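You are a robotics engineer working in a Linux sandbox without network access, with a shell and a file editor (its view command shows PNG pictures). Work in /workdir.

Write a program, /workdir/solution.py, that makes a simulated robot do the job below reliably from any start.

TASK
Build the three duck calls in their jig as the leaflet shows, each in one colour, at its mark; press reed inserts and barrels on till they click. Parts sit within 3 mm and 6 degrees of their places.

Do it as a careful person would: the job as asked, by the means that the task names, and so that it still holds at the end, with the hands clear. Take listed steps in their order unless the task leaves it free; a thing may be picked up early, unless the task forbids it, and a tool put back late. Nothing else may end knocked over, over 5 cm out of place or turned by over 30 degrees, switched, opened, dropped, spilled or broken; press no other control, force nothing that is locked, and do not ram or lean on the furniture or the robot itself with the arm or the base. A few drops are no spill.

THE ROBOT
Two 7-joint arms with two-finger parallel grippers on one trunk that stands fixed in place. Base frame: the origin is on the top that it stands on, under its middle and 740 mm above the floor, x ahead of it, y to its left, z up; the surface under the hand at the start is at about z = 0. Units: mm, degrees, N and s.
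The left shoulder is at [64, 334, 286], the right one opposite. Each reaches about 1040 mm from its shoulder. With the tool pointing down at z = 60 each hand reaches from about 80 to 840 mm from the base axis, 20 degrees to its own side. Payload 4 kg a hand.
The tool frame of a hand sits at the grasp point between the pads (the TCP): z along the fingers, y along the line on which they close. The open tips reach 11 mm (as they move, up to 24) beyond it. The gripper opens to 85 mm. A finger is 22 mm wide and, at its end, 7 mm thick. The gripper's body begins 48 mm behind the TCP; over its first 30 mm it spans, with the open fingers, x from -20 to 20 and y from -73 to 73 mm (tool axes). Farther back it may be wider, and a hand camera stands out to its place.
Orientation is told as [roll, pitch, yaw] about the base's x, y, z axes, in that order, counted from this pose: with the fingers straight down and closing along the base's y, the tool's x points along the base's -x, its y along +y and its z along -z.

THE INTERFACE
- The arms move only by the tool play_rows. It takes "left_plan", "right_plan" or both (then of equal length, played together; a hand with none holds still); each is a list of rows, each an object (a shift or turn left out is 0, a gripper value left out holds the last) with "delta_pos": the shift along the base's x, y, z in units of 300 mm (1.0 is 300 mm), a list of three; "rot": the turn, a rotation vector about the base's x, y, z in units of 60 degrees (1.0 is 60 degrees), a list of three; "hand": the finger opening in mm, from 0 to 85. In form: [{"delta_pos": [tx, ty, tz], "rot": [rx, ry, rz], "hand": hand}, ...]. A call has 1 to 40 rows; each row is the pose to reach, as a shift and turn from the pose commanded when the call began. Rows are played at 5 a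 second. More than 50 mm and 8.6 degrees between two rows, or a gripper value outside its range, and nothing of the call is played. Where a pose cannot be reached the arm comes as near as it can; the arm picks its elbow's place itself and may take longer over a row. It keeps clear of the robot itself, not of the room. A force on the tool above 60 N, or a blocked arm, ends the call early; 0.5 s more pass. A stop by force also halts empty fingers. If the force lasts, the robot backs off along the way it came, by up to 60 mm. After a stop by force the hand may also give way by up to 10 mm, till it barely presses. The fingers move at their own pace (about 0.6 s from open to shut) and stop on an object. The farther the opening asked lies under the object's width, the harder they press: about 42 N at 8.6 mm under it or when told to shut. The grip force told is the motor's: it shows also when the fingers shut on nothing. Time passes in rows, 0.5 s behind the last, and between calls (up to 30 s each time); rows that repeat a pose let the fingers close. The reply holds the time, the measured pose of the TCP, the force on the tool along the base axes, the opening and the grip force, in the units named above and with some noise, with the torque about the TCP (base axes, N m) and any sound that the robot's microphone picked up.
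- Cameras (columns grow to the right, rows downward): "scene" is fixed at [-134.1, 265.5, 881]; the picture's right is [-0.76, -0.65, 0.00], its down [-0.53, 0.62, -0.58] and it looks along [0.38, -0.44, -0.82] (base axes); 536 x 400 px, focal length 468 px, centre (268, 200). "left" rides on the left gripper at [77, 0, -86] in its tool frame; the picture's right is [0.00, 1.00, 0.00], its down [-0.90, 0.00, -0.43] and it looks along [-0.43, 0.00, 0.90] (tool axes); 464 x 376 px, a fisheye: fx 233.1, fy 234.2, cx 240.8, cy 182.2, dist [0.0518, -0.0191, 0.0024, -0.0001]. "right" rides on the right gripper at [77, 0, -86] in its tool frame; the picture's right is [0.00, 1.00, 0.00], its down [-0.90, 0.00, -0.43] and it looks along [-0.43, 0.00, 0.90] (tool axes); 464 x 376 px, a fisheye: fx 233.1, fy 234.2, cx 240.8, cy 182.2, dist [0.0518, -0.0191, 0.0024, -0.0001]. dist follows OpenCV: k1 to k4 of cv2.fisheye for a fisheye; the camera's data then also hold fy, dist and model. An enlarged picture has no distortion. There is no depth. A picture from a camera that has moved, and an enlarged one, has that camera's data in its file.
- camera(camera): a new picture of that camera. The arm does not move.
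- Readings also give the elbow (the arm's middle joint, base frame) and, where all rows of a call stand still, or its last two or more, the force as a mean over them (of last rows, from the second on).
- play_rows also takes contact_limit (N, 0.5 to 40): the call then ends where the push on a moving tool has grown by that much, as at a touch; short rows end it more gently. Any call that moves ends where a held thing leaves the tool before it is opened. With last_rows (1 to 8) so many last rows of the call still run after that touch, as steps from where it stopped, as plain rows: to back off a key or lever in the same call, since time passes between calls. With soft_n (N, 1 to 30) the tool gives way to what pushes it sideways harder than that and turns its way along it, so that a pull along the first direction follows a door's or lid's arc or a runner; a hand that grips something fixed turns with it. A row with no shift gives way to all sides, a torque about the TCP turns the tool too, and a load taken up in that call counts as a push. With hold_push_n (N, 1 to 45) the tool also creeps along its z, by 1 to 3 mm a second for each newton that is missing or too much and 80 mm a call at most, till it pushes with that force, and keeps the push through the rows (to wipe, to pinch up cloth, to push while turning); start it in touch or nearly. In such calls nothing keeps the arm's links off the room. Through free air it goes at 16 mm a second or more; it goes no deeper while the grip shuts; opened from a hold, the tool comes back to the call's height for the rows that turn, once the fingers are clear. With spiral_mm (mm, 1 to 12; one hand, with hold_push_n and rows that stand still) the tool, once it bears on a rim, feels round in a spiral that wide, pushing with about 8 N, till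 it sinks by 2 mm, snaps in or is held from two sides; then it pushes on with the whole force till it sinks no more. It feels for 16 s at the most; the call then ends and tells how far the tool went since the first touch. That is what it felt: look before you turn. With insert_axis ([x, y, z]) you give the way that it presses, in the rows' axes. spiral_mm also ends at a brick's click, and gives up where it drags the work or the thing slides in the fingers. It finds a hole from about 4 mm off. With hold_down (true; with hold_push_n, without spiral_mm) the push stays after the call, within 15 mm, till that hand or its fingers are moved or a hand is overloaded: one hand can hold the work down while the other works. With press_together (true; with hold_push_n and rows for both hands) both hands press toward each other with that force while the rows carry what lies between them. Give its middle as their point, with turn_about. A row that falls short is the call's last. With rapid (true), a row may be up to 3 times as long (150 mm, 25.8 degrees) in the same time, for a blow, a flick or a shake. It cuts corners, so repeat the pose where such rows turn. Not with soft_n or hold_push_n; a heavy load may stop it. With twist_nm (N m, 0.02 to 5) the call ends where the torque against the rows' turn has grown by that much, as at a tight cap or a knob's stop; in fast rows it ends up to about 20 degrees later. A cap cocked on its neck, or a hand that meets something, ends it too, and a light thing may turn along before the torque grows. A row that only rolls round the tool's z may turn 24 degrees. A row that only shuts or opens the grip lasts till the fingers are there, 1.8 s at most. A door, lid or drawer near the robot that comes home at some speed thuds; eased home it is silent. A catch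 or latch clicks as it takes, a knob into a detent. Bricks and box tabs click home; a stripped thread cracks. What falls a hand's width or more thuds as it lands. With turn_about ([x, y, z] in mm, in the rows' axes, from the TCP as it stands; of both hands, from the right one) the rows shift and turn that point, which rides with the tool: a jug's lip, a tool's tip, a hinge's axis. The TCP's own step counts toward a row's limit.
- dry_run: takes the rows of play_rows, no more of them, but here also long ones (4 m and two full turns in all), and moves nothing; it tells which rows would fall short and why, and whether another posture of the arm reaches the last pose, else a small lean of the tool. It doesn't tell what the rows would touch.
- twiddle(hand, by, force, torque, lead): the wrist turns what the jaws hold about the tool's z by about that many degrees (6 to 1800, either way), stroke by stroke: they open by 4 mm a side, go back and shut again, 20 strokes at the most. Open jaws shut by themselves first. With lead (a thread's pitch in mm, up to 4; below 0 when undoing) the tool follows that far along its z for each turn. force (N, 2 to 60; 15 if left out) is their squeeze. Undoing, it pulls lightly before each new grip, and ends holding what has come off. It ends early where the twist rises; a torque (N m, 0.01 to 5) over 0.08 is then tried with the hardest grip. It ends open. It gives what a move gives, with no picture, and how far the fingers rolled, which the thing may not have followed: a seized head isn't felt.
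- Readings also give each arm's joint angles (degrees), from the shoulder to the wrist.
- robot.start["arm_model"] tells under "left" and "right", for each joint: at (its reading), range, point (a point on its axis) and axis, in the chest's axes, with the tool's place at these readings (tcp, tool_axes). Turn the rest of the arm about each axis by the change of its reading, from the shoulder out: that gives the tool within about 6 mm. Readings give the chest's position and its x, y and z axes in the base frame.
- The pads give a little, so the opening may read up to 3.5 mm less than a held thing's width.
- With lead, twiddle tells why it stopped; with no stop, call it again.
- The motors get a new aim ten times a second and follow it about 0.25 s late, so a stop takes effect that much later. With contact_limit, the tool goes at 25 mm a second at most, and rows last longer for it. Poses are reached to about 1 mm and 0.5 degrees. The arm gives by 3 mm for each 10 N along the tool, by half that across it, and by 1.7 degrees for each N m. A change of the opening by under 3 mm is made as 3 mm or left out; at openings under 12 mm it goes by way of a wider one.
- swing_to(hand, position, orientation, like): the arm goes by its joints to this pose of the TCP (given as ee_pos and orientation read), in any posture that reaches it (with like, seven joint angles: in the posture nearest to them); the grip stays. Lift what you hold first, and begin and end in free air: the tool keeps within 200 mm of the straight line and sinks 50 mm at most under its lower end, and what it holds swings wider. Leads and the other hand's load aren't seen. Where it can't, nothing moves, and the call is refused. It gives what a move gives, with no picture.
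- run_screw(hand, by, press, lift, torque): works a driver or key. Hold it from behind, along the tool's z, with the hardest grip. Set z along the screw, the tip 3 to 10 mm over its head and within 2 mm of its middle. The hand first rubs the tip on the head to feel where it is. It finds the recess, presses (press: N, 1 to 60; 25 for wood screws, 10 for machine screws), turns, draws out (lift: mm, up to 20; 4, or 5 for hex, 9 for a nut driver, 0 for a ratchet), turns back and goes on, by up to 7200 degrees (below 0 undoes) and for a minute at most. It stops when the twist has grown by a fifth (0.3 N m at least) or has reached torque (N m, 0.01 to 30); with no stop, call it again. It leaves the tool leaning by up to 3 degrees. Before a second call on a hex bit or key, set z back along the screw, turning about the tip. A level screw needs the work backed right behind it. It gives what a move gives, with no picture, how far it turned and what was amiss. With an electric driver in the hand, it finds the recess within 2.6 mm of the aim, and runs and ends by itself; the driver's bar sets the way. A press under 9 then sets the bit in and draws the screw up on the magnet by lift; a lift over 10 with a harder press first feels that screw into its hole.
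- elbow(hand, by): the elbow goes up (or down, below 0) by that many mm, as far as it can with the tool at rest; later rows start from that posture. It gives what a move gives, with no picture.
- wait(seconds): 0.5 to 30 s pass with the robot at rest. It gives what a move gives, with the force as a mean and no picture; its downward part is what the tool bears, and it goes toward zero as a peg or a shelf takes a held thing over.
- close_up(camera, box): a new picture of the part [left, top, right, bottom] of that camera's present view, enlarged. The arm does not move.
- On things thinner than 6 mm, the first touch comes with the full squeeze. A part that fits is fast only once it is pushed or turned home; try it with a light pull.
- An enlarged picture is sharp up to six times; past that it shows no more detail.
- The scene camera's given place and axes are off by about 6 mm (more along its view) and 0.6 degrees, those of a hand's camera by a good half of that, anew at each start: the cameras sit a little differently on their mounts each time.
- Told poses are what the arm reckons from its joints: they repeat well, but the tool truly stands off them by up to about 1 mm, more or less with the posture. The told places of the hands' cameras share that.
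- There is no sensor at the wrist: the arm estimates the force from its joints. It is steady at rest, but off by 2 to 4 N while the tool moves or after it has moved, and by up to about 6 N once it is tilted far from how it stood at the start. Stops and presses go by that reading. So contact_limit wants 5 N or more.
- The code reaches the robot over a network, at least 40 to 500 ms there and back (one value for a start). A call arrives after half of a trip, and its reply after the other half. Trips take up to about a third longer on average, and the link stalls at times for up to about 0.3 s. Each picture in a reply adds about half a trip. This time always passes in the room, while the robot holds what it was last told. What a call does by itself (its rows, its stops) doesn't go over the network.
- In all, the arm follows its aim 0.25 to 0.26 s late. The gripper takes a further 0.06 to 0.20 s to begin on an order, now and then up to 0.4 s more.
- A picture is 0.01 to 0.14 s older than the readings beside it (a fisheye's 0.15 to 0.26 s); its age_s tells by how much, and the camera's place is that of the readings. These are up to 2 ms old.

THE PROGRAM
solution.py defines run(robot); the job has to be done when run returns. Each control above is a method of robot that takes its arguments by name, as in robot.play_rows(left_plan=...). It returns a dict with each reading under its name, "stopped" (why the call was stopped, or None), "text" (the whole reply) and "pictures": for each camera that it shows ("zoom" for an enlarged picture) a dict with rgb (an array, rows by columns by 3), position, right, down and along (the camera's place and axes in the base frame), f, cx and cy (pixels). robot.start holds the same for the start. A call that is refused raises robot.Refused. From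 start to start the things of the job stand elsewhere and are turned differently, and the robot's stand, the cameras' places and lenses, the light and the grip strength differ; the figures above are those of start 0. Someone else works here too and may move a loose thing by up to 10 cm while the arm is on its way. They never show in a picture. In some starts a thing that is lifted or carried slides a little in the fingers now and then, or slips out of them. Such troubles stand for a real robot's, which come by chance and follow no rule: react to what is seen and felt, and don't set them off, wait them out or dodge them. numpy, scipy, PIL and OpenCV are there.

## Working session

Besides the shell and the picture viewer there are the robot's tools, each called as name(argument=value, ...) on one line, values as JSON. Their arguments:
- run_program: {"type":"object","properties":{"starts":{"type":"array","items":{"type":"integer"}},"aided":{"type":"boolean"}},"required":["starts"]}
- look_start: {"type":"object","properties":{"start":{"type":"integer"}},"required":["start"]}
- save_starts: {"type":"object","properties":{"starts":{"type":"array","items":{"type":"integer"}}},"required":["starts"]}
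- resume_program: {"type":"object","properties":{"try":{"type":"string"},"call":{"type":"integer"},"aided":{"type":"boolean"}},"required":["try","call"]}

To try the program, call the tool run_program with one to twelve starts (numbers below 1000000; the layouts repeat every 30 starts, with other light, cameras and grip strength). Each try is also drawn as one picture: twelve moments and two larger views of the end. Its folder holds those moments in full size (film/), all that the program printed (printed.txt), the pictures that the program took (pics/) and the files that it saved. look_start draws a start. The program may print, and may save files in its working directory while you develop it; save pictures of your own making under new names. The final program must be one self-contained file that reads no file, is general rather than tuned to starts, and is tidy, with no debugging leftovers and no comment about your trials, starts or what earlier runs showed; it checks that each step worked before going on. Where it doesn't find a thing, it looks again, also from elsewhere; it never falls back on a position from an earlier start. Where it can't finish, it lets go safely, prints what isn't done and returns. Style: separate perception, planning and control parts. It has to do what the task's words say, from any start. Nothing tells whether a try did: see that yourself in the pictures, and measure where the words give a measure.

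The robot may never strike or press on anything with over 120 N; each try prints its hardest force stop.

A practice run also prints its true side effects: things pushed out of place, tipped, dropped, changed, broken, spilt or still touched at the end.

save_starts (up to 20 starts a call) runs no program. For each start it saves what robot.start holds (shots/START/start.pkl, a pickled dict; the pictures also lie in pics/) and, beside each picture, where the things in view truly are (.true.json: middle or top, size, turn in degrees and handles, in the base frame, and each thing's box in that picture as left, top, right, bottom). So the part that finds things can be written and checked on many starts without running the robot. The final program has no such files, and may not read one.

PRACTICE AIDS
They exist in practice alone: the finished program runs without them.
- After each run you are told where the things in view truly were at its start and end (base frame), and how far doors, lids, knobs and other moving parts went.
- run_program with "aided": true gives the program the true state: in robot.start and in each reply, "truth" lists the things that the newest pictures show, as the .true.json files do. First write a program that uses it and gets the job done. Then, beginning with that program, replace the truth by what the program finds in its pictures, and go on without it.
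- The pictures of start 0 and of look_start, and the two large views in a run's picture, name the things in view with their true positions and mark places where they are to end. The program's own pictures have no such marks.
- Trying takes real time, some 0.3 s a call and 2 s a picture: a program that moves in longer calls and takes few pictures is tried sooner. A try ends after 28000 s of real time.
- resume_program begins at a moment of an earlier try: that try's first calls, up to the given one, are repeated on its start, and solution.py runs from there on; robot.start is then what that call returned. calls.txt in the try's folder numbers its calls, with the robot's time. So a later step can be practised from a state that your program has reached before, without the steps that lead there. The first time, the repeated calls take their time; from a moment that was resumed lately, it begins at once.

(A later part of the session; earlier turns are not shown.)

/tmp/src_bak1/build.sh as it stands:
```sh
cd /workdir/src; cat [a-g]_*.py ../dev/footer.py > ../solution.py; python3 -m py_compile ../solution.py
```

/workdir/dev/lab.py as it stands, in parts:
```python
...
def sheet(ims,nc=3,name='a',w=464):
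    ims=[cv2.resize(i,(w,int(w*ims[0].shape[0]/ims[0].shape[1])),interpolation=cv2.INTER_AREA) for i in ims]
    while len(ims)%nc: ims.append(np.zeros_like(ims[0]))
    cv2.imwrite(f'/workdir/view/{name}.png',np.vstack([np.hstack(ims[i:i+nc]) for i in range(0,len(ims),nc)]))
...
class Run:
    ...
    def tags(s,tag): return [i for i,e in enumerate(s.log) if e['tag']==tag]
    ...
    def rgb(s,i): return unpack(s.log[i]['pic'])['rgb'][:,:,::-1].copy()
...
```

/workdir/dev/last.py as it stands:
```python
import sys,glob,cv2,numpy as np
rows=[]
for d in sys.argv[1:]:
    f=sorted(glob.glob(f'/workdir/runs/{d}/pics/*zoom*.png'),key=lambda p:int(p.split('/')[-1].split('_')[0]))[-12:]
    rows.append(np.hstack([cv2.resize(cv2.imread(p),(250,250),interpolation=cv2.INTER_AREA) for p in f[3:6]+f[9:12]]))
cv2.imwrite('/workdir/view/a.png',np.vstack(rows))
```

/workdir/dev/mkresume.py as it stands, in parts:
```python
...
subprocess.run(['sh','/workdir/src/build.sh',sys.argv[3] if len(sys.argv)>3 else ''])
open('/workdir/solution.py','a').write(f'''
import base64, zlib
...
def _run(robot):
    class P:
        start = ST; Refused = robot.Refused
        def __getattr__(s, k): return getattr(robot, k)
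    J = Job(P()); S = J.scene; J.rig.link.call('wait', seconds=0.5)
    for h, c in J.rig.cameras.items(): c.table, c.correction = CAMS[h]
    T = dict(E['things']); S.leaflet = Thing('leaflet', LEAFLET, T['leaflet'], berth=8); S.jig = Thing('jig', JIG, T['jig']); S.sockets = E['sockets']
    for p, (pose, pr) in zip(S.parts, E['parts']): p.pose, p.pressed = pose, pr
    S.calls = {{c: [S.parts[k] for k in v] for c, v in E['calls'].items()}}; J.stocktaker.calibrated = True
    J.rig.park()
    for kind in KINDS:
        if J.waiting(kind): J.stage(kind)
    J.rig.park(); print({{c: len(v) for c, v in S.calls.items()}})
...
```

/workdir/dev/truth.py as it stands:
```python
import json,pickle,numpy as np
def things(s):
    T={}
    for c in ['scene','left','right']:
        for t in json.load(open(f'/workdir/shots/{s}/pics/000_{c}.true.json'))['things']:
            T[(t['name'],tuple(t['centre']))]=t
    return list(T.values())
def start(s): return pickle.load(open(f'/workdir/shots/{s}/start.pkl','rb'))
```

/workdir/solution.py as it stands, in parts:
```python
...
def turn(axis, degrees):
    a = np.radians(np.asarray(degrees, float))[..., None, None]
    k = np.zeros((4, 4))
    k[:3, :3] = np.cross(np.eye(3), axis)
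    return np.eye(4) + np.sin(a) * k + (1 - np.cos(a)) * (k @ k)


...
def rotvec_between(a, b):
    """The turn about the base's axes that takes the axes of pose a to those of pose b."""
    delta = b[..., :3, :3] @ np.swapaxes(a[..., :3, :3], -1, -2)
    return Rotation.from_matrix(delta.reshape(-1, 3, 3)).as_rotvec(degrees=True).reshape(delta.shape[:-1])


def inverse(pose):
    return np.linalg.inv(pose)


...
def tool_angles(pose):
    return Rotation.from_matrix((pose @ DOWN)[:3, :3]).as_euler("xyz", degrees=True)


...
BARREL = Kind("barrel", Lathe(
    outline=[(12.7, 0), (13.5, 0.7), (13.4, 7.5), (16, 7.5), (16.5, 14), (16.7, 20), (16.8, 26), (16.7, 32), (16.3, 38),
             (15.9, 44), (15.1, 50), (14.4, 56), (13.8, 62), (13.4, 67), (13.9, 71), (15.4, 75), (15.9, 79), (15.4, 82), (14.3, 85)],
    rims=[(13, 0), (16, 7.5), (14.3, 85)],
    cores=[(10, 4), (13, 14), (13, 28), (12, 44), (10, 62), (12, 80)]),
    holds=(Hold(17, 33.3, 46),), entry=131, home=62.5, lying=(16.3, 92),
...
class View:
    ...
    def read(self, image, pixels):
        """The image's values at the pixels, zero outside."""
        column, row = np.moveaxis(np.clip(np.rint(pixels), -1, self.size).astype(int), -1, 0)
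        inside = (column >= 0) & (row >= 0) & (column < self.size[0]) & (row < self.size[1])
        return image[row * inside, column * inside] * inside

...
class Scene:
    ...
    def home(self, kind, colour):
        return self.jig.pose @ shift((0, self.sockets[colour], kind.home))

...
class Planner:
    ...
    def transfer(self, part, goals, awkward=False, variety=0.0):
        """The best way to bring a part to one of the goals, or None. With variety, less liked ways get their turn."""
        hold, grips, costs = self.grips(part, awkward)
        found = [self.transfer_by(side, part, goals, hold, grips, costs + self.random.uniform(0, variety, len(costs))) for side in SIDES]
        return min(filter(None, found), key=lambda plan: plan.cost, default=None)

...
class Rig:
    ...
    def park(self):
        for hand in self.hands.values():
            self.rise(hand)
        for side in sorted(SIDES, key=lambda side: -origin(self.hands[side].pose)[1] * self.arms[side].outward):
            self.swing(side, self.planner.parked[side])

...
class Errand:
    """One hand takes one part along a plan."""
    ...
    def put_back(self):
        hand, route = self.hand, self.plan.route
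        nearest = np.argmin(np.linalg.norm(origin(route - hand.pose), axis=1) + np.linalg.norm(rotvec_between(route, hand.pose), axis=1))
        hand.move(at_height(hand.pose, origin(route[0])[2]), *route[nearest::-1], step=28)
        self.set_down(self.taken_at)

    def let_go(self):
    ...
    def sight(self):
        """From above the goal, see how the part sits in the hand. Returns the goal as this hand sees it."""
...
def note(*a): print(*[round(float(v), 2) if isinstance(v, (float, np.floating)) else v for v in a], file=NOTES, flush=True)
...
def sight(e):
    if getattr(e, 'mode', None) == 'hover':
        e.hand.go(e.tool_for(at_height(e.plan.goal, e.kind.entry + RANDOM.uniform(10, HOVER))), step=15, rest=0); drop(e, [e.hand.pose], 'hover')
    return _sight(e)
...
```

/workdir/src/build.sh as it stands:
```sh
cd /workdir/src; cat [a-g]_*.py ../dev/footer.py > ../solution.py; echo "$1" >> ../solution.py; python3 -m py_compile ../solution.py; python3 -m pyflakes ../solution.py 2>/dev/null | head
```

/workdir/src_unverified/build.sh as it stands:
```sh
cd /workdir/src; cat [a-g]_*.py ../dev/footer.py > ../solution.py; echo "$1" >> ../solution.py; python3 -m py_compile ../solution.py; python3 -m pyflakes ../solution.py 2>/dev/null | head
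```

run_program(starts=[70,72,78,80,81,82,83,85,86,87,88,89])

```text
start 70: the program ran to its end; ended at 1463 s after 725 calls; force stops 0; side effects: none; picture: runs/035_start70/film.png
truly, at the start (base frame, mm): orange call bell middle [103.0, 209.0, 37.0], turned -26.0 degrees; brass band middle [226.0, -75.0, 7.0], turned 124.0 degrees; green call bell middle [450.0, 300.0, 37.0], turned 38.0 degrees; brass band middle [309.0, -72.0, 7.0], turned 17.0 degrees; white call bell middle [74.0, 424.0, 37.0], turned -32.0 degrees; brass band middle [302.0, -165.0, 7.0], turned 124.0 degrees; orange reed insert middle [333.0, 322.0, 39.0], turned -115.0 degrees; orange call barrel middle [391.0, -280.0, 16.0], turned 135.0 degrees; green reed insert middle [353.0, 366.0, 39.0], turned -115.0 degrees; green call barrel middle [95.0, -218.0, 16.0], turned -30.0 degrees; white reed insert middle [374.0, 409.0, 39.0], turned -115.0 degrees; white call barrel middle [418.0, 47.0, 16.0], turned 32.0 degrees; reed block middle [353.0, 366.0, 10.0], turned -115.0 degrees; duck call set leaflet middle [607.0, 144.0, 133.0], turned -92.0 degrees
truly, at the end (base frame, mm): orange call bell middle [309.0, 220.0, 45.0], turned -25.0 degrees; brass band middle [307.0, 135.0, 63.0], turned 125.0 degrees; green call bell middle [307.0, 135.0, 45.0], turned 39.0 degrees; brass band middle [309.0, 221.0, 63.0], turned 17.0 degrees; white call bell middle [308.0, 50.0, 45.0], turned -17.0 degrees; brass band middle [308.0, 51.0, 63.0], turned 124.0 degrees; orange reed insert middle [309.0, 220.0, 95.0], turned -90.0 degrees; orange call barrel middle [309.0, 220.0, 105.0], turned 60.0 degrees; green reed insert middle [307.0, 135.0, 95.0], turned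 -89.0 degrees; green call barrel middle [307.0, 135.0, 105.0], turned 136.0 degrees; white reed insert middle [308.0, 50.0, 95.0], turned -90.0 degrees; white call barrel middle [307.0, 50.0, 105.0], turned -149.0 degrees

start 72: the program ran to its end; ended at 1339 s after 782 calls; force stops 0; side effects: none; picture: runs/035_start72/film.png
truly, at the start (base frame, mm): orange call bell middle [343.0, 185.0, 37.0], turned -23.0 degrees; brass band middle [263.0, -298.0, 7.0], turned -159.0 degrees; green call bell middle [217.0, 179.0, 37.0], turned 26.0 degrees; brass band middle [183.0, -204.0, 7.0], turned 52.0 degrees; white call bell middle [293.0, 63.0, 37.0], turned -48.0 degrees; brass band middle [346.0, -443.0, 7.0], turned -52.0 degrees; orange reed insert middle [484.0, 15.0, 39.0], turned -85.0 degrees; orange call barrel middle [435.0, -151.0, 16.0], turned 109.0 degrees; green reed insert middle [480.0, 63.0, 39.0], turned -85.0 degrees; green call barrel middle [230.0, -440.0, 16.0], turned -62.0 degrees; white reed insert middle [476.0, 111.0, 39.0], turned -85.0 degrees; white call barrel middle [243.0, -95.0, 16.0], turned -118.0 degrees; reed block middle [480.0, 63.0, 10.0], turned -85.0 degrees; duck call set leaflet middle [603.0, -249.0, 133.0], turned -87.0 degrees
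truly, at the end (base frame, mm): orange call bell middle [358.0, -31.0, 45.0], turned -24.0 degrees; brass band middle [357.0, -115.0, 63.0], turned -159.0 degrees; green call bell middle [357.0, -115.0, 45.0], turned 21.0 degrees; brass band middle [359.0, -31.0, 63.0], turned 51.0 degrees; white call bell middle [359.0, -201.0, 45.0], turned -48.0 degrees; brass band middle [358.0, -201.0, 63.0], turned -57.0 degrees; orange reed insert middle [358.0, -31.0, 95.0], turned -90.0 degrees; orange call barrel middle [359.0, -31.0, 105.0], turned 168.0 degrees; green reed insert middle [357.0, -115.0, 95.0], turned -89.0 degrees; green call barrel middle [357.0, -114.0, 105.0], turned 150.0 degrees; white reed insert middle [359.0, -201.0, 95.0], turned -90.0 degrees; white call barrel middle [359.0, -201.0, 105.0], turned -48.0 degrees
white call: the brass band isn't between the fingers

start 78: the program ran to its end; ended at 1393 s after 730 calls; force stops 0; side effects: none; picture: runs/035_start78/film.png
truly, at the start (base frame, mm): orange call bell middle [194.0, 334.0, 37.0], turned 123.0 degrees; brass band middle [259.0, -208.0, 7.0], turned -117.0 degrees; green call bell middle [450.0, -31.0, 37.0], turned 35.0 degrees; brass band middle [162.0, -352.0, 7.0], turned -115.0 degrees; white call bell middle [179.0, 146.0, 37.0], turned -156.0 degrees; brass band middle [97.0, -156.0, 7.0], turned 35.0 degrees; orange reed insert middle [467.0, 49.0, 39.0], turned -74.0 degrees; orange call barrel middle [343.0, -220.0, 16.0], turned 173.0 degrees; green reed insert middle [454.0, 95.0, 39.0], turned -74.0 degrees; green call barrel middle [355.0, -292.0, 16.0], turned 13.0 degrees; white reed insert middle [441.0, 141.0, 39.0], turned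 -74.0 degrees; white call barrel middle [377.0, -518.0, 16.0], turned 129.0 degrees; reed block middle [454.0, 95.0, 10.0], turned -74.0 degrees; duck call set leaflet middle [628.0, -65.0, 133.0], turned -90.0 degrees
truly, at the end (base frame, mm): orange call bell middle [357.0, 19.0, 45.0], turned 123.0 degrees; brass band middle [357.0, 19.0, 63.0], turned -117.0 degrees; green call bell middle [357.0, -65.0, 45.0], turned 35.0 degrees; brass band middle [359.0, -150.0, 63.0], turned -85.0 degrees; white call bell middle [358.0, -150.0, 45.0], turned -156.0 degrees; brass band middle [357.0, -65.0, 63.0], turned 36.0 degrees; orange reed insert middle [357.0, 19.0, 95.0], turned -90.0 degrees; orange call barrel middle [357.0, 19.0, 105.0], turned 104.0 degrees; green reed insert middle [357.0, -65.0, 95.0], turned -90.0 degrees; green call barrel middle [357.0, -65.0, 105.0], turned 150.0 degrees; white reed insert middle [358.0, -150.0, 95.0], turned -90.0 degrees; white call barrel middle [358.0, -150.0, 105.0], turned -48.0 degrees

start 80: the program ran to its end; ended at 1250 s after 662 calls; force stops 0; side effects: none; picture: runs/035_start80/film.png
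truly, at the start (base frame, mm): orange call bell middle [169.0, 67.0, 37.0], turned -114.0 degrees; brass band middle [435.0, -70.0, 7.0], turned -87.0 degrees; green call bell middle [451.0, 85.0, 37.0], turned 65.0 degrees; brass band middle [268.0, -333.0, 7.0], turned 156.0 degrees; white call bell middle [305.0, 77.0, 37.0], turned -171.0 degrees; brass band middle [163.0, -343.0, 7.0], turned 114.0 degrees; orange reed insert middle [382.0, 31.0, 39.0], turned -94.0 degrees; orange call barrel middle [426.0, -208.0, 16.0], turned -125.0 degrees; green reed insert middle [385.0, 79.0, 39.0], turned -94.0 degrees; green call barrel middle [151.0, -128.0, 16.0], turned 135.0 degrees; white reed insert middle [389.0, 127.0, 39.0], turned -94.0 degrees; white call barrel middle [416.0, -319.0, 16.0], turned 30.0 degrees; duck call set leaflet middle [615.0, -164.0, 133.0], turned -90.0 degrees; reed block middle [385.0, 79.0, 10.0], turned -94.0 degrees
truly, at the end (base frame, mm): orange call bell middle [307.0, -30.0, 45.0], turned -114.0 degrees; brass band middle [308.0, -30.0, 63.0], turned -87.0 degrees; green call bell middle [308.0, -115.0, 45.0], turned 65.0 degrees; brass band middle [309.0, -115.0, 63.0], turned 155.0 degrees; white call bell middle [307.0, -200.0, 45.0], turned -169.0 degrees; brass band middle [307.0, -200.0, 63.0], turned 145.0 degrees; orange reed insert middle [307.0, -30.0, 95.0], turned -89.0 degrees; orange call barrel middle [307.0, -30.0, 105.0], turned 162.0 degrees; green reed insert middle [308.0, -115.0, 95.0], turned -90.0 degrees; green call barrel middle [308.0, -116.0, 105.0], turned -169.0 degrees; white reed insert middle [307.0, -200.0, 95.0], turned -90.0 degrees; white call barrel middle [307.0, -200.0, 105.0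], turned -90.0 degrees

start 81: the program ran to its end; ended at 1269 s after 619 calls; force stops 0; side effects: none; picture: runs/035_start81/film.png
truly, at the start (base frame, mm): orange call bell middle [460.0, 163.0, 37.0], turned 112.0 degrees; brass band middle [215.0, 101.0, 7.0], turned 49.0 degrees; green call bell middle [268.0, 298.0, 37.0], turned 117.0 degrees; brass band middle [273.0, -205.0, 7.0], turned -20.0 degrees; white call bell middle [335.0, 275.0, 37.0], turned -140.0 degrees; brass band middle [489.0, 50.0, 7.0], turned 73.0 degrees; orange reed insert middle [494.0, 239.0, 39.0], turned -88.0 degrees; orange call barrel middle [465.0, -112.0, 16.0], turned 60.0 degrees; green reed insert middle [492.0, 287.0, 39.0], turned -88.0 degrees; green call barrel middle [268.0, -5.0, 16.0], turned -81.0 degrees; white reed insert middle [490.0, 335.0, 39.0], turned -88.0 degrees; white call barrel middle [463.0, -267.0, 16.0], turned -126.0 degrees; reed block middle [492.0, 287.0, 10.0], turned -88.0 degrees; duck call set leaflet middle [640.0, 124.0, 133.0], turned -90.0 degrees
truly, at the end (base frame, mm): orange call bell middle [359.0, 171.0, 45.0], turned 112.0 degrees; brass band middle [359.0, 171.0, 63.0], turned 47.0 degrees; green call bell middle [359.0, 86.0, 45.0], turned 117.0 degrees; brass band middle [359.0, -1.0, 63.0], turned -19.0 degrees; white call bell middle [358.0, -1.0, 45.0], turned -141.0 degrees; brass band middle [359.0, 85.0, 63.0], turned 74.0 degrees; orange reed insert middle [359.0, 170.0, 95.0], turned -90.0 degrees; orange call barrel middle [359.0, 170.0, 105.0], turned 86.0 degrees; green reed insert middle [359.0, 86.0, 95.0], turned -90.0 degrees; green call barrel middle [358.0, 85.0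, 105.0], turned -169.0 degrees; white reed insert middle [358.0, -1.0, 95.0], turned -91.0 degrees; white call barrel middle [358.0, 0.0, 105.0], turned -55.0 degrees

start 82: the program ran to its end; ended at 1190 s after 645 calls; force stops 0; side effects: none; picture: runs/035_start82/film.png
truly, at the start (base frame, mm): orange call bell middle [229.0, 271.0, 37.0], turned 60.0 degrees; brass band middle [362.0, -397.0, 7.0], turned 78.0 degrees; green call bell middle [466.0, -84.0, 37.0], turned -131.0 degrees; brass band middle [480.0, -233.0, 7.0], turned 143.0 degrees; white call bell middle [373.0, 296.0, 37.0], turned 45.0 degrees; brass band middle [285.0, -403.0, 7.0], turned -71.0 degrees; orange reed insert middle [423.0, 102.0, 39.0], turned -99.0 degrees; orange call barrel middle [161.0, -548.0, 16.0], turned 51.0 degrees; green reed insert middle [431.0, 149.0, 39.0], turned -99.0 degrees; green call barrel middle [184.0, -205.0, 16.0], turned -68.0 degrees; white reed insert middle [439.0, 197.0, 39.0], turned -99.0 degrees; white call barrel middle [525.0, -510.0, 16.0], turned 102.0 degrees; duck call set leaflet middle [654.0, -181.0, 133.0], turned -91.0 degrees; reed block middle [431.0, 149.0, 10.0], turned -99.0 degrees
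truly, at the end (base frame, mm): orange call bell middle [358.0, -30.0, 45.0], turned 60.0 degrees; brass band middle [358.0, -115.0, 63.0], turned 78.0 degrees; green call bell middle [358.0, -115.0, 45.0], turned -130.0 degrees; brass band middle [359.0, -30.0, 63.0], turned 143.0 degrees; white call bell middle [357.0, -200.0, 45.0], turned 105.0 degrees; brass band middle [357.0, -200.0, 63.0], turned -72.0 degrees; orange reed insert middle [358.0, -30.0, 95.0], turned -90.0 degrees; orange call barrel middle [358.0, -30.0, 105.0], turned 71.0 degrees; green reed insert middle [358.0, -115.0, 95.0], turned -91.0 degrees; green call barrel middle [358.0, -115.0, 105.0], turned -48.0 degrees; white reed insert middle [357.0, -200.0, 95.0], turned -90.0 degrees; white call barrel middle [358.0, -200.0, 105.0], turned -60.0 degrees

start 83: the program ran to its end; ended at 1259 s after 686 calls; force stops 0; side effects: none; picture: runs/035_start83/film.png
truly, at the start (base frame, mm): orange call bell middle [253.0, 27.0, 37.0], turned -54.0 degrees; brass band middle [258.0, 211.0, 7.0], turned 53.0 degrees; green call bell middle [108.0, 109.0, 37.0], turned 72.0 degrees; brass band middle [355.0, -300.0, 7.0], turned 147.0 degrees; white call bell middle [272.0, 405.0, 37.0], turned -160.0 degrees; brass band middle [207.0, -270.0, 7.0], turned -124.0 degrees; orange reed insert middle [388.0, 281.0, 39.0], turned -71.0 degrees; orange call barrel middle [459.0, -183.0, 16.0], turned 91.0 degrees; green reed insert middle [373.0, 327.0, 39.0], turned -71.0 degrees; green call barrel middle [427.0, 118.0, 16.0], turned -64.0 degrees; white reed insert middle [357.0, 372.0, 39.0], turned -71.0 degrees; white call barrel middle [343.0, -201.0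, 16.0], turned -28.0 degrees; reed block middle [373.0, 327.0, 10.0], turned -71.0 degrees; duck call set leaflet middle [645.0, 79.0, 133.0], turned -85.0 degrees
truly, at the end (base frame, mm): orange call bell middle [358.0, 169.0, 45.0], turned -54.0 degrees; brass band middle [358.0, 169.0, 63.0], turned 53.0 degrees; green call bell middle [357.0, 85.0, 45.0], turned 73.0 degrees; brass band middle [357.0, 85.0, 63.0], turned 148.0 degrees; white call bell middle [358.0, -1.0, 45.0], turned -160.0 degrees; brass band middle [358.0, 0.0, 63.0], turned -124.0 degrees; orange reed insert middle [358.0, 169.0, 95.0], turned -89.0 degrees; orange call barrel middle [358.0, 169.0, 105.0], turned -119.0 degrees; green reed insert middle [357.0, 85.0, 95.0], turned -90.0 degrees; green call barrel middle [357.0, 84.0, 105.0], turned 102.0 degrees; white reed insert middle [358.0, -1.0, 95.0], turned -90.0 degrees; white call barrel middle [358.0, -1.0, 105.0], turned -60.0 degrees
green call: the green barrel isn't where it was

start 85: the program ran to its end; ended at 1171 s after 633 calls; force stops 0; side effects: none; picture: runs/035_start85/film.png
truly, at the start (base frame, mm): orange call bell middle [142.0, 10.0, 37.0], turned -52.0 degrees; brass band middle [466.0, -77.0, 7.0], turned 7.0 degrees; green call bell middle [213.0, -50.0, 37.0], turned -96.0 degrees; brass band middle [435.0, -145.0, 7.0], turned -159.0 degrees; white call bell middle [448.0, 95.0, 37.0], turned 147.0 degrees; brass band middle [212.0, -168.0, 7.0], turned 5.0 degrees; orange reed insert middle [349.0, 186.0, 39.0], turned -86.0 degrees; orange call barrel middle [105.0, -61.0, 16.0], turned -6.0 degrees; green reed insert middle [345.0, 234.0, 39.0], turned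 -86.0 degrees; green call barrel middle [177.0, -271.0, 16.0], turned 97.0 degrees; white reed insert middle [342.0, 281.0, 39.0], turned -86.0 degrees; white call barrel middle [347.0, -269.0, 16.0], turned -173.0 degrees; duck call set leaflet middle [612.0, -78.0, 133.0], turned -91.0 degrees; reed block middle [345.0, 234.0, 10.0], turned -86.0 degrees
truly, at the end (base frame, mm): brass band middle [308.0, 20.0, 63.0], turned 7.0 degrees; green call bell middle [309.0, -66.0, 45.0], turned -96.0 degrees; brass band middle [307.0, -150.0, 63.0], turned -161.0 degrees; white call bell middle [307.0, -150.0, 45.0], turned 146.0 degrees; brass band middle [309.0, -66.0, 63.0], turned 4.0 degrees; orange reed insert middle [307.0, 20.0, 95.0], turned -90.0 degrees; green reed insert middle [309.0, -66.0, 95.0], turned -90.0 degrees; green call barrel middle [309.0, -66.0, 105.0], turned -59.0 degrees; white reed insert middle [307.0, -150.0, 95.0], turned -90.0 degrees; white call barrel middle [307.0, -150.0, 105.0], turned -168.0 degrees

start 86: the program ran to its end; ended at 1427 s after 801 calls; force stops 0; side effects: none; picture: runs/035_start86/film.png
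truly, at the start (base frame, mm): orange call bell middle [550.0, 319.0, 37.0], turned 136.0 degrees; brass band middle [385.0, 186.0, 7.0], turned 39.0 degrees; green call bell middle [331.0, 38.0, 37.0], turned -122.0 degrees; brass band middle [66.0, -99.0, 7.0], turned -75.0 degrees; white call bell middle [173.0, 108.0, 37.0], turned 58.0 degrees; brass band middle [278.0, -194.0, 7.0], turned 48.0 degrees; orange reed insert middle [204.0, 264.0, 39.0], turned -112.0 degrees; orange call barrel middle [287.0, -278.0, 16.0], turned -156.0 degrees; green reed insert middle [221.0, 308.0, 39.0], turned -112.0 degrees; green call barrel middle [309.0, 153.0, 16.0], turned -97.0 degrees; white reed insert middle [239.0, 353.0, 39.0], turned -112.0 degrees; white call barrel middle [311.0, -48.0, 16.0], turned -94.0 degrees; duck call set leaflet middle [556.0, 19.0, 133.0], turned -89.0 degrees; reed block middle [221.0, 308.0, 10.0], turned -112.0 degrees
truly, at the end (base frame, mm): orange call bell middle [258.0, 120.0, 45.0], turned 136.0 degrees; brass band middle [259.0, 121.0, 63.0], turned 41.0 degrees; green call bell middle [258.0, 35.0, 45.0], turned -123.0 degrees; brass band middle [257.0, -50.0, 63.0], turned -75.0 degrees; white call bell middle [257.0, -50.0, 45.0], turned 58.0 degrees; orange reed insert middle [258.0, 120.0, 95.0], turned -90.0 degrees; orange call barrel middle [258.0, 120.0, 105.0], turned 73.0 degrees; green reed insert middle [258.0, 35.0, 95.0], turned -90.0 degrees; green call barrel middle [258.0, 35.0, 105.0], turned 91.0 degrees; white reed insert middle [257.0, -50.0, 95.0], turned -90.0 degrees; white call barrel middle [258.0, -50.0, 105.0], turned -175.0 degrees
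orange call: the left hand ended 13 mm short: stopped in row 14 (left hand): the held thing left the tool; the commanded pose is now the measured one

start 87: the program ran to its end; ended at 1141 s after 634 calls; force stops 0; side effects: none; picture: runs/035_start87/film.png
truly, at the start (base frame, mm): orange call bell middle [452.0, 415.0, 37.0], turned 141.0 degrees; brass band middle [218.0, 41.0, 7.0], turned 121.0 degrees; green call bell middle [439.0, 532.0, 37.0], turned -33.0 degrees; brass band middle [119.0, -216.0, 7.0], turned -127.0 degrees; white call bell middle [96.0, 217.0, 37.0], turned -168.0 degrees; brass band middle [332.0, -259.0, 7.0], turned -67.0 degrees; orange reed insert middle [355.0, 269.0, 39.0], turned -79.0 degrees; orange call barrel middle [375.0, -145.0, 16.0], turned -62.0 degrees; green reed insert middle [346.0, 316.0, 39.0], turned -79.0 degrees; green call barrel middle [198.0, -196.0, 16.0], turned -125.0 degrees; white reed insert middle [337.0, 363.0, 39.0], turned -79.0 degrees; white call barrel middle [500.0, 39.0, 16.0], turned -136.0 degrees; reed block middle [346.0, 316.0, 10.0], turned -79.0 degrees; duck call set leaflet middle [660.0, 65.0, 133.0], turned -90.0 degrees
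truly, at the end (base frame, mm): orange call bell middle [357.0, 170.0, 45.0], turned 142.0 degrees; brass band middle [357.0, 171.0, 63.0], turned 123.0 degrees; green call bell middle [357.0, 86.0, 45.0], turned -34.0 degrees; brass band middle [358.0, -1.0, 63.0], turned -128.0 degrees; white call bell middle [358.0, 0.0, 45.0], turned -169.0 degrees; brass band middle [357.0, 86.0, 63.0], turned -67.0 degrees; orange reed insert middle [357.0, 170.0, 95.0], turned -91.0 degrees; orange call barrel middle [357.0, 170.0, 105.0], turned -180.0 degrees; green reed insert middle [357.0, 86.0, 95.0], turned -90.0 degrees; green call barrel middle [357.0, 86.0, 105.0], turned 169.0 degrees; white reed insert middle [358.0, 0.0, 95.0], turned -91.0 degrees; white call barrel middle [358.0, 0.0, 105.0], turned -149.0 degrees

start 88: the program ran to its end; ended at 1028 s after 586 calls; force stops 0; side effects: none; picture: runs/035_start88/film.png
truly, at the start (base frame, mm): orange call bell middle [407.0, 49.0, 37.0], turned 123.0 degrees; brass band middle [173.0, -149.0, 7.0], turned 165.0 degrees; green call bell middle [94.0, 66.0, 37.0], turned 104.0 degrees; brass band middle [190.0, -91.0, 7.0], turned 158.0 degrees; white call bell middle [388.0, 240.0, 37.0], turned -61.0 degrees; brass band middle [388.0, -227.0, 7.0], turned 123.0 degrees; orange reed insert middle [310.0, 192.0, 39.0], turned -86.0 degrees; orange call barrel middle [448.0, -328.0, 16.0], turned -119.0 degrees; green reed insert middle [306.0, 240.0, 39.0], turned -86.0 degrees; green call barrel middle [419.0, -113.0, 16.0], turned 95.0 degrees; white reed insert middle [302.0, 288.0, 39.0], turned -86.0 degrees; white call barrel middle [286.0, -285.0, 16.0], turned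 69.0 degrees; reed block middle [306.0, 240.0, 10.0], turned -86.0 degrees; duck call set leaflet middle [612.0, -22.0, 133.0], turned -91.0 degrees
truly, at the end (base frame, mm): orange call bell middle [308.0, 71.0, 45.0], turned 124.0 degrees; brass band middle [307.0, -15.0, 63.0], turned 165.0 degrees; green call bell middle [307.0, -15.0, 45.0], turned 104.0 degrees; brass band middle [309.0, 70.0, 63.0], turned 160.0 degrees; white call bell middle [307.0, -101.0, 45.0], turned -62.0 degrees; brass band middle [307.0, -100.0, 63.0], turned 123.0 degrees; orange reed insert middle [308.0, 71.0, 95.0], turned -90.0 degrees; orange call barrel middle [308.0, 71.0, 105.0], turned -180.0 degrees; green reed insert middle [307.0, -15.0, 95.0], turned -90.0 degrees; green call barrel middle [307.0, -15.0, 105.0], turned -180.0 degrees; white reed insert middle [307.0, -101.0, 95.0], turned -90.0 degrees; white call barrel middle [307.0, -101.0, 105.0], turned -179.0 degrees

start 89: the program ran to its end; ended at 1470 s after 806 calls; force stops 0; side effects: none; picture: runs/035_start89/film.png
truly, at the start (base frame, mm): orange call bell middle [475.0, -89.0, 37.0], turned 143.0 degrees; brass band middle [485.0, -185.0, 7.0], turned 110.0 degrees; green call bell middle [236.0, 355.0, 37.0], turned 10.0 degrees; brass band middle [215.0, 2.0, 7.0], turned 2.0 degrees; white call bell middle [248.0, 198.0, 37.0], turned -91.0 degrees; brass band middle [367.0, -385.0, 7.0], turned 41.0 degrees; orange reed insert middle [438.0, 26.0, 39.0], turned -88.0 degrees; orange call barrel middle [84.0, -475.0, 16.0], turned 118.0 degrees; green reed insert middle [437.0, 74.0, 39.0], turned -88.0 degrees; green call barrel middle [186.0, -147.0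, 16.0], turned 159.0 degrees; white reed insert middle [435.0, 122.0, 39.0], turned -88.0 degrees; white call barrel middle [451.0, -295.0, 16.0], turned -88.0 degrees; reed block middle [437.0, 74.0, 10.0], turned -88.0 degrees; duck call set leaflet middle [637.0, -163.0, 133.0], turned -87.0 degrees
truly, at the end (base frame, mm): orange call bell middle [357.0, -29.0, 45.0], turned 143.0 degrees; brass band middle [357.0, -116.0, 63.0], turned 97.0 degrees; green call bell middle [357.0, -116.0, 45.0], turned 10.0 degrees; brass band middle [357.0, -29.0, 63.0], turned -20.0 degrees; white call bell middle [358.0, -201.0, 45.0], turned -92.0 degrees; brass band middle [359.0, -201.0, 63.0], turned 70.0 degrees; orange reed insert middle [357.0, -29.0, 95.0], turned -90.0 degrees; orange call barrel middle [357.0, -30.0, 105.0], turned 135.0 degrees; green reed insert middle [357.0, -116.0, 95.0], turned -90.0 degrees; green call barrel middle [357.0, -116.0, 105.0], turned -168.0 degrees; white reed insert middle [358.0, -201.0, 95.0], turned -90.0 degrees; white call barrel middle [359.0, -201.0, 105.0], turned -60.0 degrees
orange call: the brass band isn't between the fingers
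```

```bash
cd /workdir; for d in runs/03[245]_start*; do echo -n "${d#runs/}:$(grep -c 'heard.*snap' $d/notes.txt)/$(grep -c '^pressed.*True' $d/notes.txt) "; done; echo; grep -h "^pressed.*True" runs/03[45]*/notes.txt | tr -d '[]' | awk '{print $4, $7}' | sort -n | awk 'NR==1{print "min rest",$0} {l=$0; if($2>m)m=$2} END{print "max rest",l,"max push",m}'; grep -h "^swing" runs/035*/notes.txt | sort -k2 -n | head -4;  grep -h "^swing" runs/035*/notes.txt | awk '$4>9'; grep -h "^stopped short" runs/035*/notes.txt; grep -c "^lowered" runs/035*/notes.txt | cut -d: -f2 | tr '\n' ' '; python3 dev/last.py 035_start85 035_start86
```

```text
032_start69:6/6 032_start71:6/6 032_start73:5/5 032_start74:6/6 032_start75:5/5 032_start76:6/6 032_start77:6/6 032_start79:6/6 032_start84:6/6 034_start60:6/6 034_start61:6/6 034_start62:6/6 034_start63:6/6 034_start64:6/6 034_start65:6/6 034_start66:6/6 034_start67:6/6 034_start68:6/6 034_start75:6/6 035_start70:6/6 035_start72:6/6 035_start78:6/6 035_start80:6/6 035_start81:6/6 035_start82:6/6 035_start83:6/6 035_start85:6/6 035_start86:6/6 035_start87:6/6 035_start88:6/6 035_start89:6/6 
min rest -5.83 17.6
max rest 0.74 17.2 max push 20.7
swing 0.39 0.45 0.78
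swing 0.4 0.48 0.51
swing 0.4 0.52 0.51
swing 0.41 0.52 10.31
swing 0.53 0.64 9.39
swing 0.41 0.52 10.31
swing 0.51 0.52 9.68
12 12 12 12 12 12 12 12 12 12 12 12 
```

View /workdir/view/a.png

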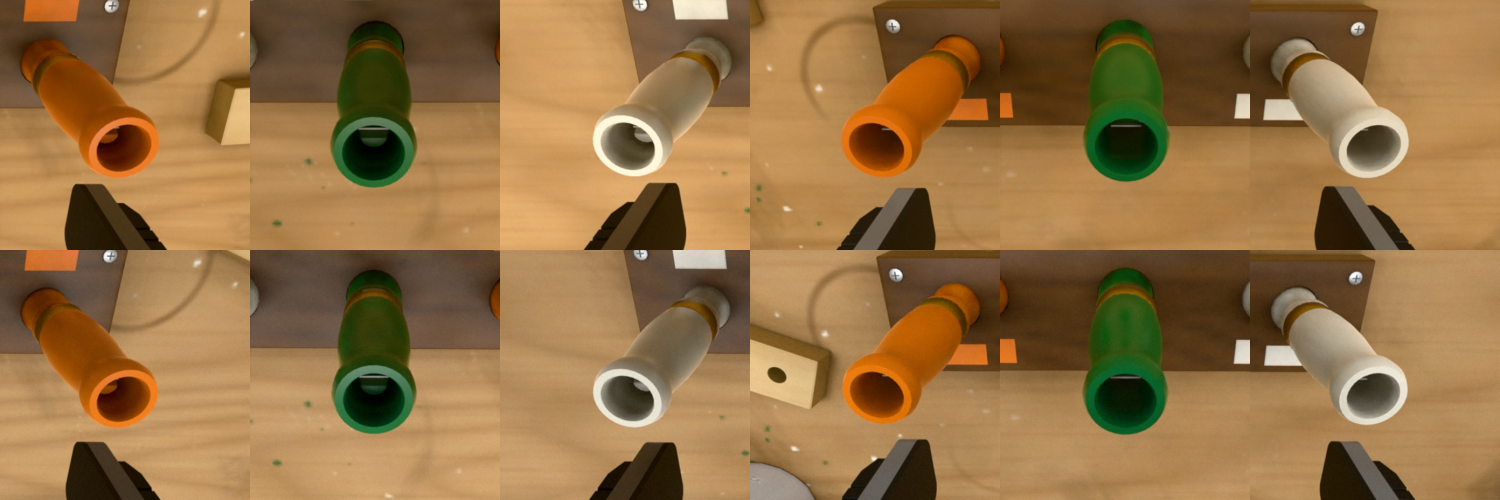

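```bash
cd /workdir; python3 dev/mkresume.py 032_start75 402; python3 - <<'EOF'
s=open('/workdir/solution.py').read()
i=s.rindex("    J.rig.park()\n    for kind")
s=s[:i]+'''    part = [p for p in S.parts if p.name == 'white barrel'][0]
    plan = J.rig.planner.transfer(part, S.home(BARREL, 'white') @ turn(Z, np.arange(0, 360, 30.0)))
    e = Errand(J.rig, S, part, plan); e.taken_at = part.pose @ plan.grip; e.held = inverse(plan.grip); e.backed = False
    note('plan', plan.side, tool_angles(plan.goal @ plan.grip), tool_angles(e.hand.pose))
    assert np.linalg.norm(rotvec_between(plan.goal @ plan.grip, e.hand.pose)) < 3
    try: e.sight()
    except Trouble as t:
        print(t); e.put_back()
    e.let_go(); J.doubted = [part]
'''+s[i:]
open('/workdir/solution.py','w').write(s)
EOF
awk '$2>2098 && $2<2113' runs/032_start75/calls.txt
```

```text
1090 2099.2 s play_rows
1091 2101.0 s play_rows
1092 2102.5 s play_rows
1093 2109.5 s play_rows
1094 2110.9 s play_rows
1095 2111.2 s close_up
```

resume_program(try="032_start75", call=1094)

```text
start 75: the program ran to its end; ended at 4407 s after 1210 calls; force stops 0; side effects: none; picture: runs/036_start75/film.png
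truly, at the start (base frame, mm): orange call bell middle [236.0, -30.0, 37.0], turned 58.0 degrees; brass band middle [266.0, 103.0, 7.0], turned 180.0 degrees; green call bell middle [484.0, -92.0, 37.0], turned -36.0 degrees; brass band middle [387.0, -270.0, 7.0], turned 65.0 degrees; white call bell middle [93.0, 236.0, 37.0], turned -130.0 degrees; brass band middle [250.0, -147.0, 7.0], turned -104.0 degrees; orange reed insert middle [441.0, 173.0, 39.0], turned -96.0 degrees; orange call barrel middle [488.0, -203.0, 16.0], turned -104.0 degrees; green reed insert middle [446.0, 220.0, 39.0], turned -96.0 degrees; green call barrel middle [163.0, -71.0, 16.0], turned 74.0 degrees; white reed insert middle [451.0, 268.0, 39.0], turned -96.0 degrees; white call barrel middle [433.0, -437.0, 16.0], turned 123.0 degrees; duck call set leaflet middle [634.0, -14.0, 133.0], turned -89.0 degrees; reed block middle [446.0, 220.0, 10.0], turned -96.0 degrees
truly, at the end (base frame, mm): orange call bell middle [358.0, 71.0, 45.0], turned 58.0 degrees; brass band middle [357.0, 71.0, 63.0], turned 178.0 degrees; green call bell middle [358.0, -16.0, 45.0], turned -54.0 degrees; brass band middle [357.0, -99.0, 63.0], turned 65.0 degrees; white call bell middle [357.0, -99.0, 45.0], turned 46.0 degrees; brass band middle [358.0, -16.0, 63.0], turned -104.0 degrees; orange reed insert middle [358.0, 71.0, 95.0], turned -90.0 degrees; orange call barrel middle [358.0, 70.0, 105.0], turned -180.0 degrees; green reed insert middle [358.0, -16.0, 95.0], turned -90.0 degrees; green call barrel middle [422.0, 419.0, 43.0], turned -102.0 degrees; white reed insert middle [357.0, -99.0, 95.0], turned -91.0 degrees; white call barrel middle [357.0, -100.0, 105.0], turned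 131.0 degrees
the white barrel has turned in the fingers
green call: the left hand ended 187 mm short: stopped in row 6 (left hand): the held thing left the tool; the commanded pose is now the measured one
green call: the green barrel has turned in the fingers
{'orange': 4, 'green': 3, 'white': 4}
```

```bash
cd /workdir; grep -E "^(==|roll|set down|swing|TROUBLE|stopped|examine|likely|pic .* (study|hover))" runs/036_start75/notes.txt | cut -c1-200 | head -36; cat > /tmp/a.py <<'EOF'
exec(open('/workdir/dev/lab.py').read())
R=Run('036_start75')
h=R.tags('hover'); st=R.tags('study green barrel'); k=[i for i in st if i>h[-1]][:4]
sheet([R.rgb(i) for i in [h[-1]-1,h[-1]]+k],3,w=400)
EOF
python3 /tmp/a.py
```

```text
pic 0 hover t 2114.2
swing 0.18 0.3 70.88
set down [-0.45 -0.87 54.53] [ 0.5 -0.1  1.3]
pic 49 study white barrel t 2255.9
examine white barrel [0.89 0.53 0.41 0.39] [1.14 0.67 0.54 1.08 0.68 0.53] 1.01 (array([ 429.41, -435.08,   16.11]), array([ 0.64, -0.77, -0.03]), array([-0.02,  0.02, -1.  ]))
== green barrel left 7.86 put_on [   0.     27.   -122.73] [  0.   -65.    29.94]
TROUBLE 2317.1 the left hand ended 187 mm short: stopped in row 6 (left hand): the held thing left the tool; the commanded pose is now the measured one
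pic 102 study green barrel t 2448.1
examine green barrel [0.88 0.51 0.42 0.42] [1.42 0.73 0.66 1.41 0.74 0.66] 1.41 (array([216.64,  39.86,  15.32]), array([-0.03,  1.  , -0.03]), array([ 0.  , -0.03, -1.  ]))
== green barrel left 4.42 lay_down [  0.    -2.   -88.51] [  0.    -2.   -88.51]
set down [ 0.23 -0.28  0.  ] [-0.1  0.2  0.2]
pic 107 study green barrel t 2544.2
examine green barrel [0.89 0.51 0.4  0.39] [1.25 0.69 0.52 1.27 0.68 0.58] 1.24 (array([420.34, 450.24,  13.53]), array([-0.03,  1.  , -0.03]), array([ 0.  , -0.03, -1.  ]))
== green barrel left 4.86 put_on [-0.   46.8  91.43] [  0.   -45.    -0.06]
pic 112 hover t 2608.6
swing 0.19 0.3 108.31
set down [ 0.9 -0.1 62.9] [ 0.6 -0.5 -8.2]
TROUBLE 2627.2 the green barrel has turned in the fingers
likely green barrel [(0.77, array([423., 417.,  42.])), (0.17, array([358., -15., 111.]))]
pic 161 study green barrel t 2758.8
examine green barrel [0.82 0.51 0.39 0.31] [0.74 0.37 0.35 0.75 0.38 0.41] 0.74 (array([423.1 , 419.37,  38.17]), array([-0.02, -0.01,  1.  ]), array([0.99, 0.14, 0.02]))
examine green barrel [] [0.35 0.34 0.29 0.32 0.31 0.19] 0.37 (array([357.66,  -8.55, 108.01]), array([-0.02,  0.14,  0.99]), array([1.  , 0.  , 0.02]))
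likely green barrel [(0.85, array([423., 419.,  42.])), (0.19, array([358., -15., 111.]))]
pic 217 study green barrel t 2945.0
examine green barrel [0.82 0.51 0.48 0.4 ] [0.84 0.39 0.37 0.79 0.4  0.38] 0.85 (array([422.81, 419.81,  38.11]), array([-0.01, -0.01,  1.  ]), array([0.99, 0.17, 0.02]))
examine green barrel [] [0.35 0.31 0.27 0.29 0.35 0.28] 0.35 (array([352.79,  -9.72, 104.97]), array([0.04, 0.12, 0.99]), array([ 1.  , -0.  , -0.04]))
TROUBLE no way barrel green 0
== white barrel right 8.09 put_on [ -0.    27.   -50.08] [  0.   -65.   119.94]
pic 226 hover t 3051.7
swing 0.51 0.59 2.96
TROUBLE check []
likely green barrel [(0.77, array([423., 419.,  42.])), (0.31, array([453., 413.,  16.])), (0.17, array([358., -15., 117.]))]
pic 284 study green barrel t 3240.7
examine green barrel [0.82 0.51 0.4  0.31] [0.86 0.37 0.36 0.81 0.38 0.41] 0.82 (array([422.46, 419.66,  38.23]), array([-0.  , -0.01,  1.  ]), array([0.97, 0.24, 0.01]))
examine green barrel [0.79 0.52 0.48 0.34] [0.68 0.48 0.44 0.72 0.55 0.43] 0.67 (array([422.97, 419.09,  37.75]), array([-0.02,  0.  ,  1.  ]), array([ 0.96, -0.27,  0.01]))
examine green barrel [] [0.35 0.34 0.27 0.31 0.37 0.38] 0.37 (array([357.51,  -8.21, 111.75]), array([-0.02,  0.17,  0.99]), array([ 1.  , -0.  ,  0.02]))
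```

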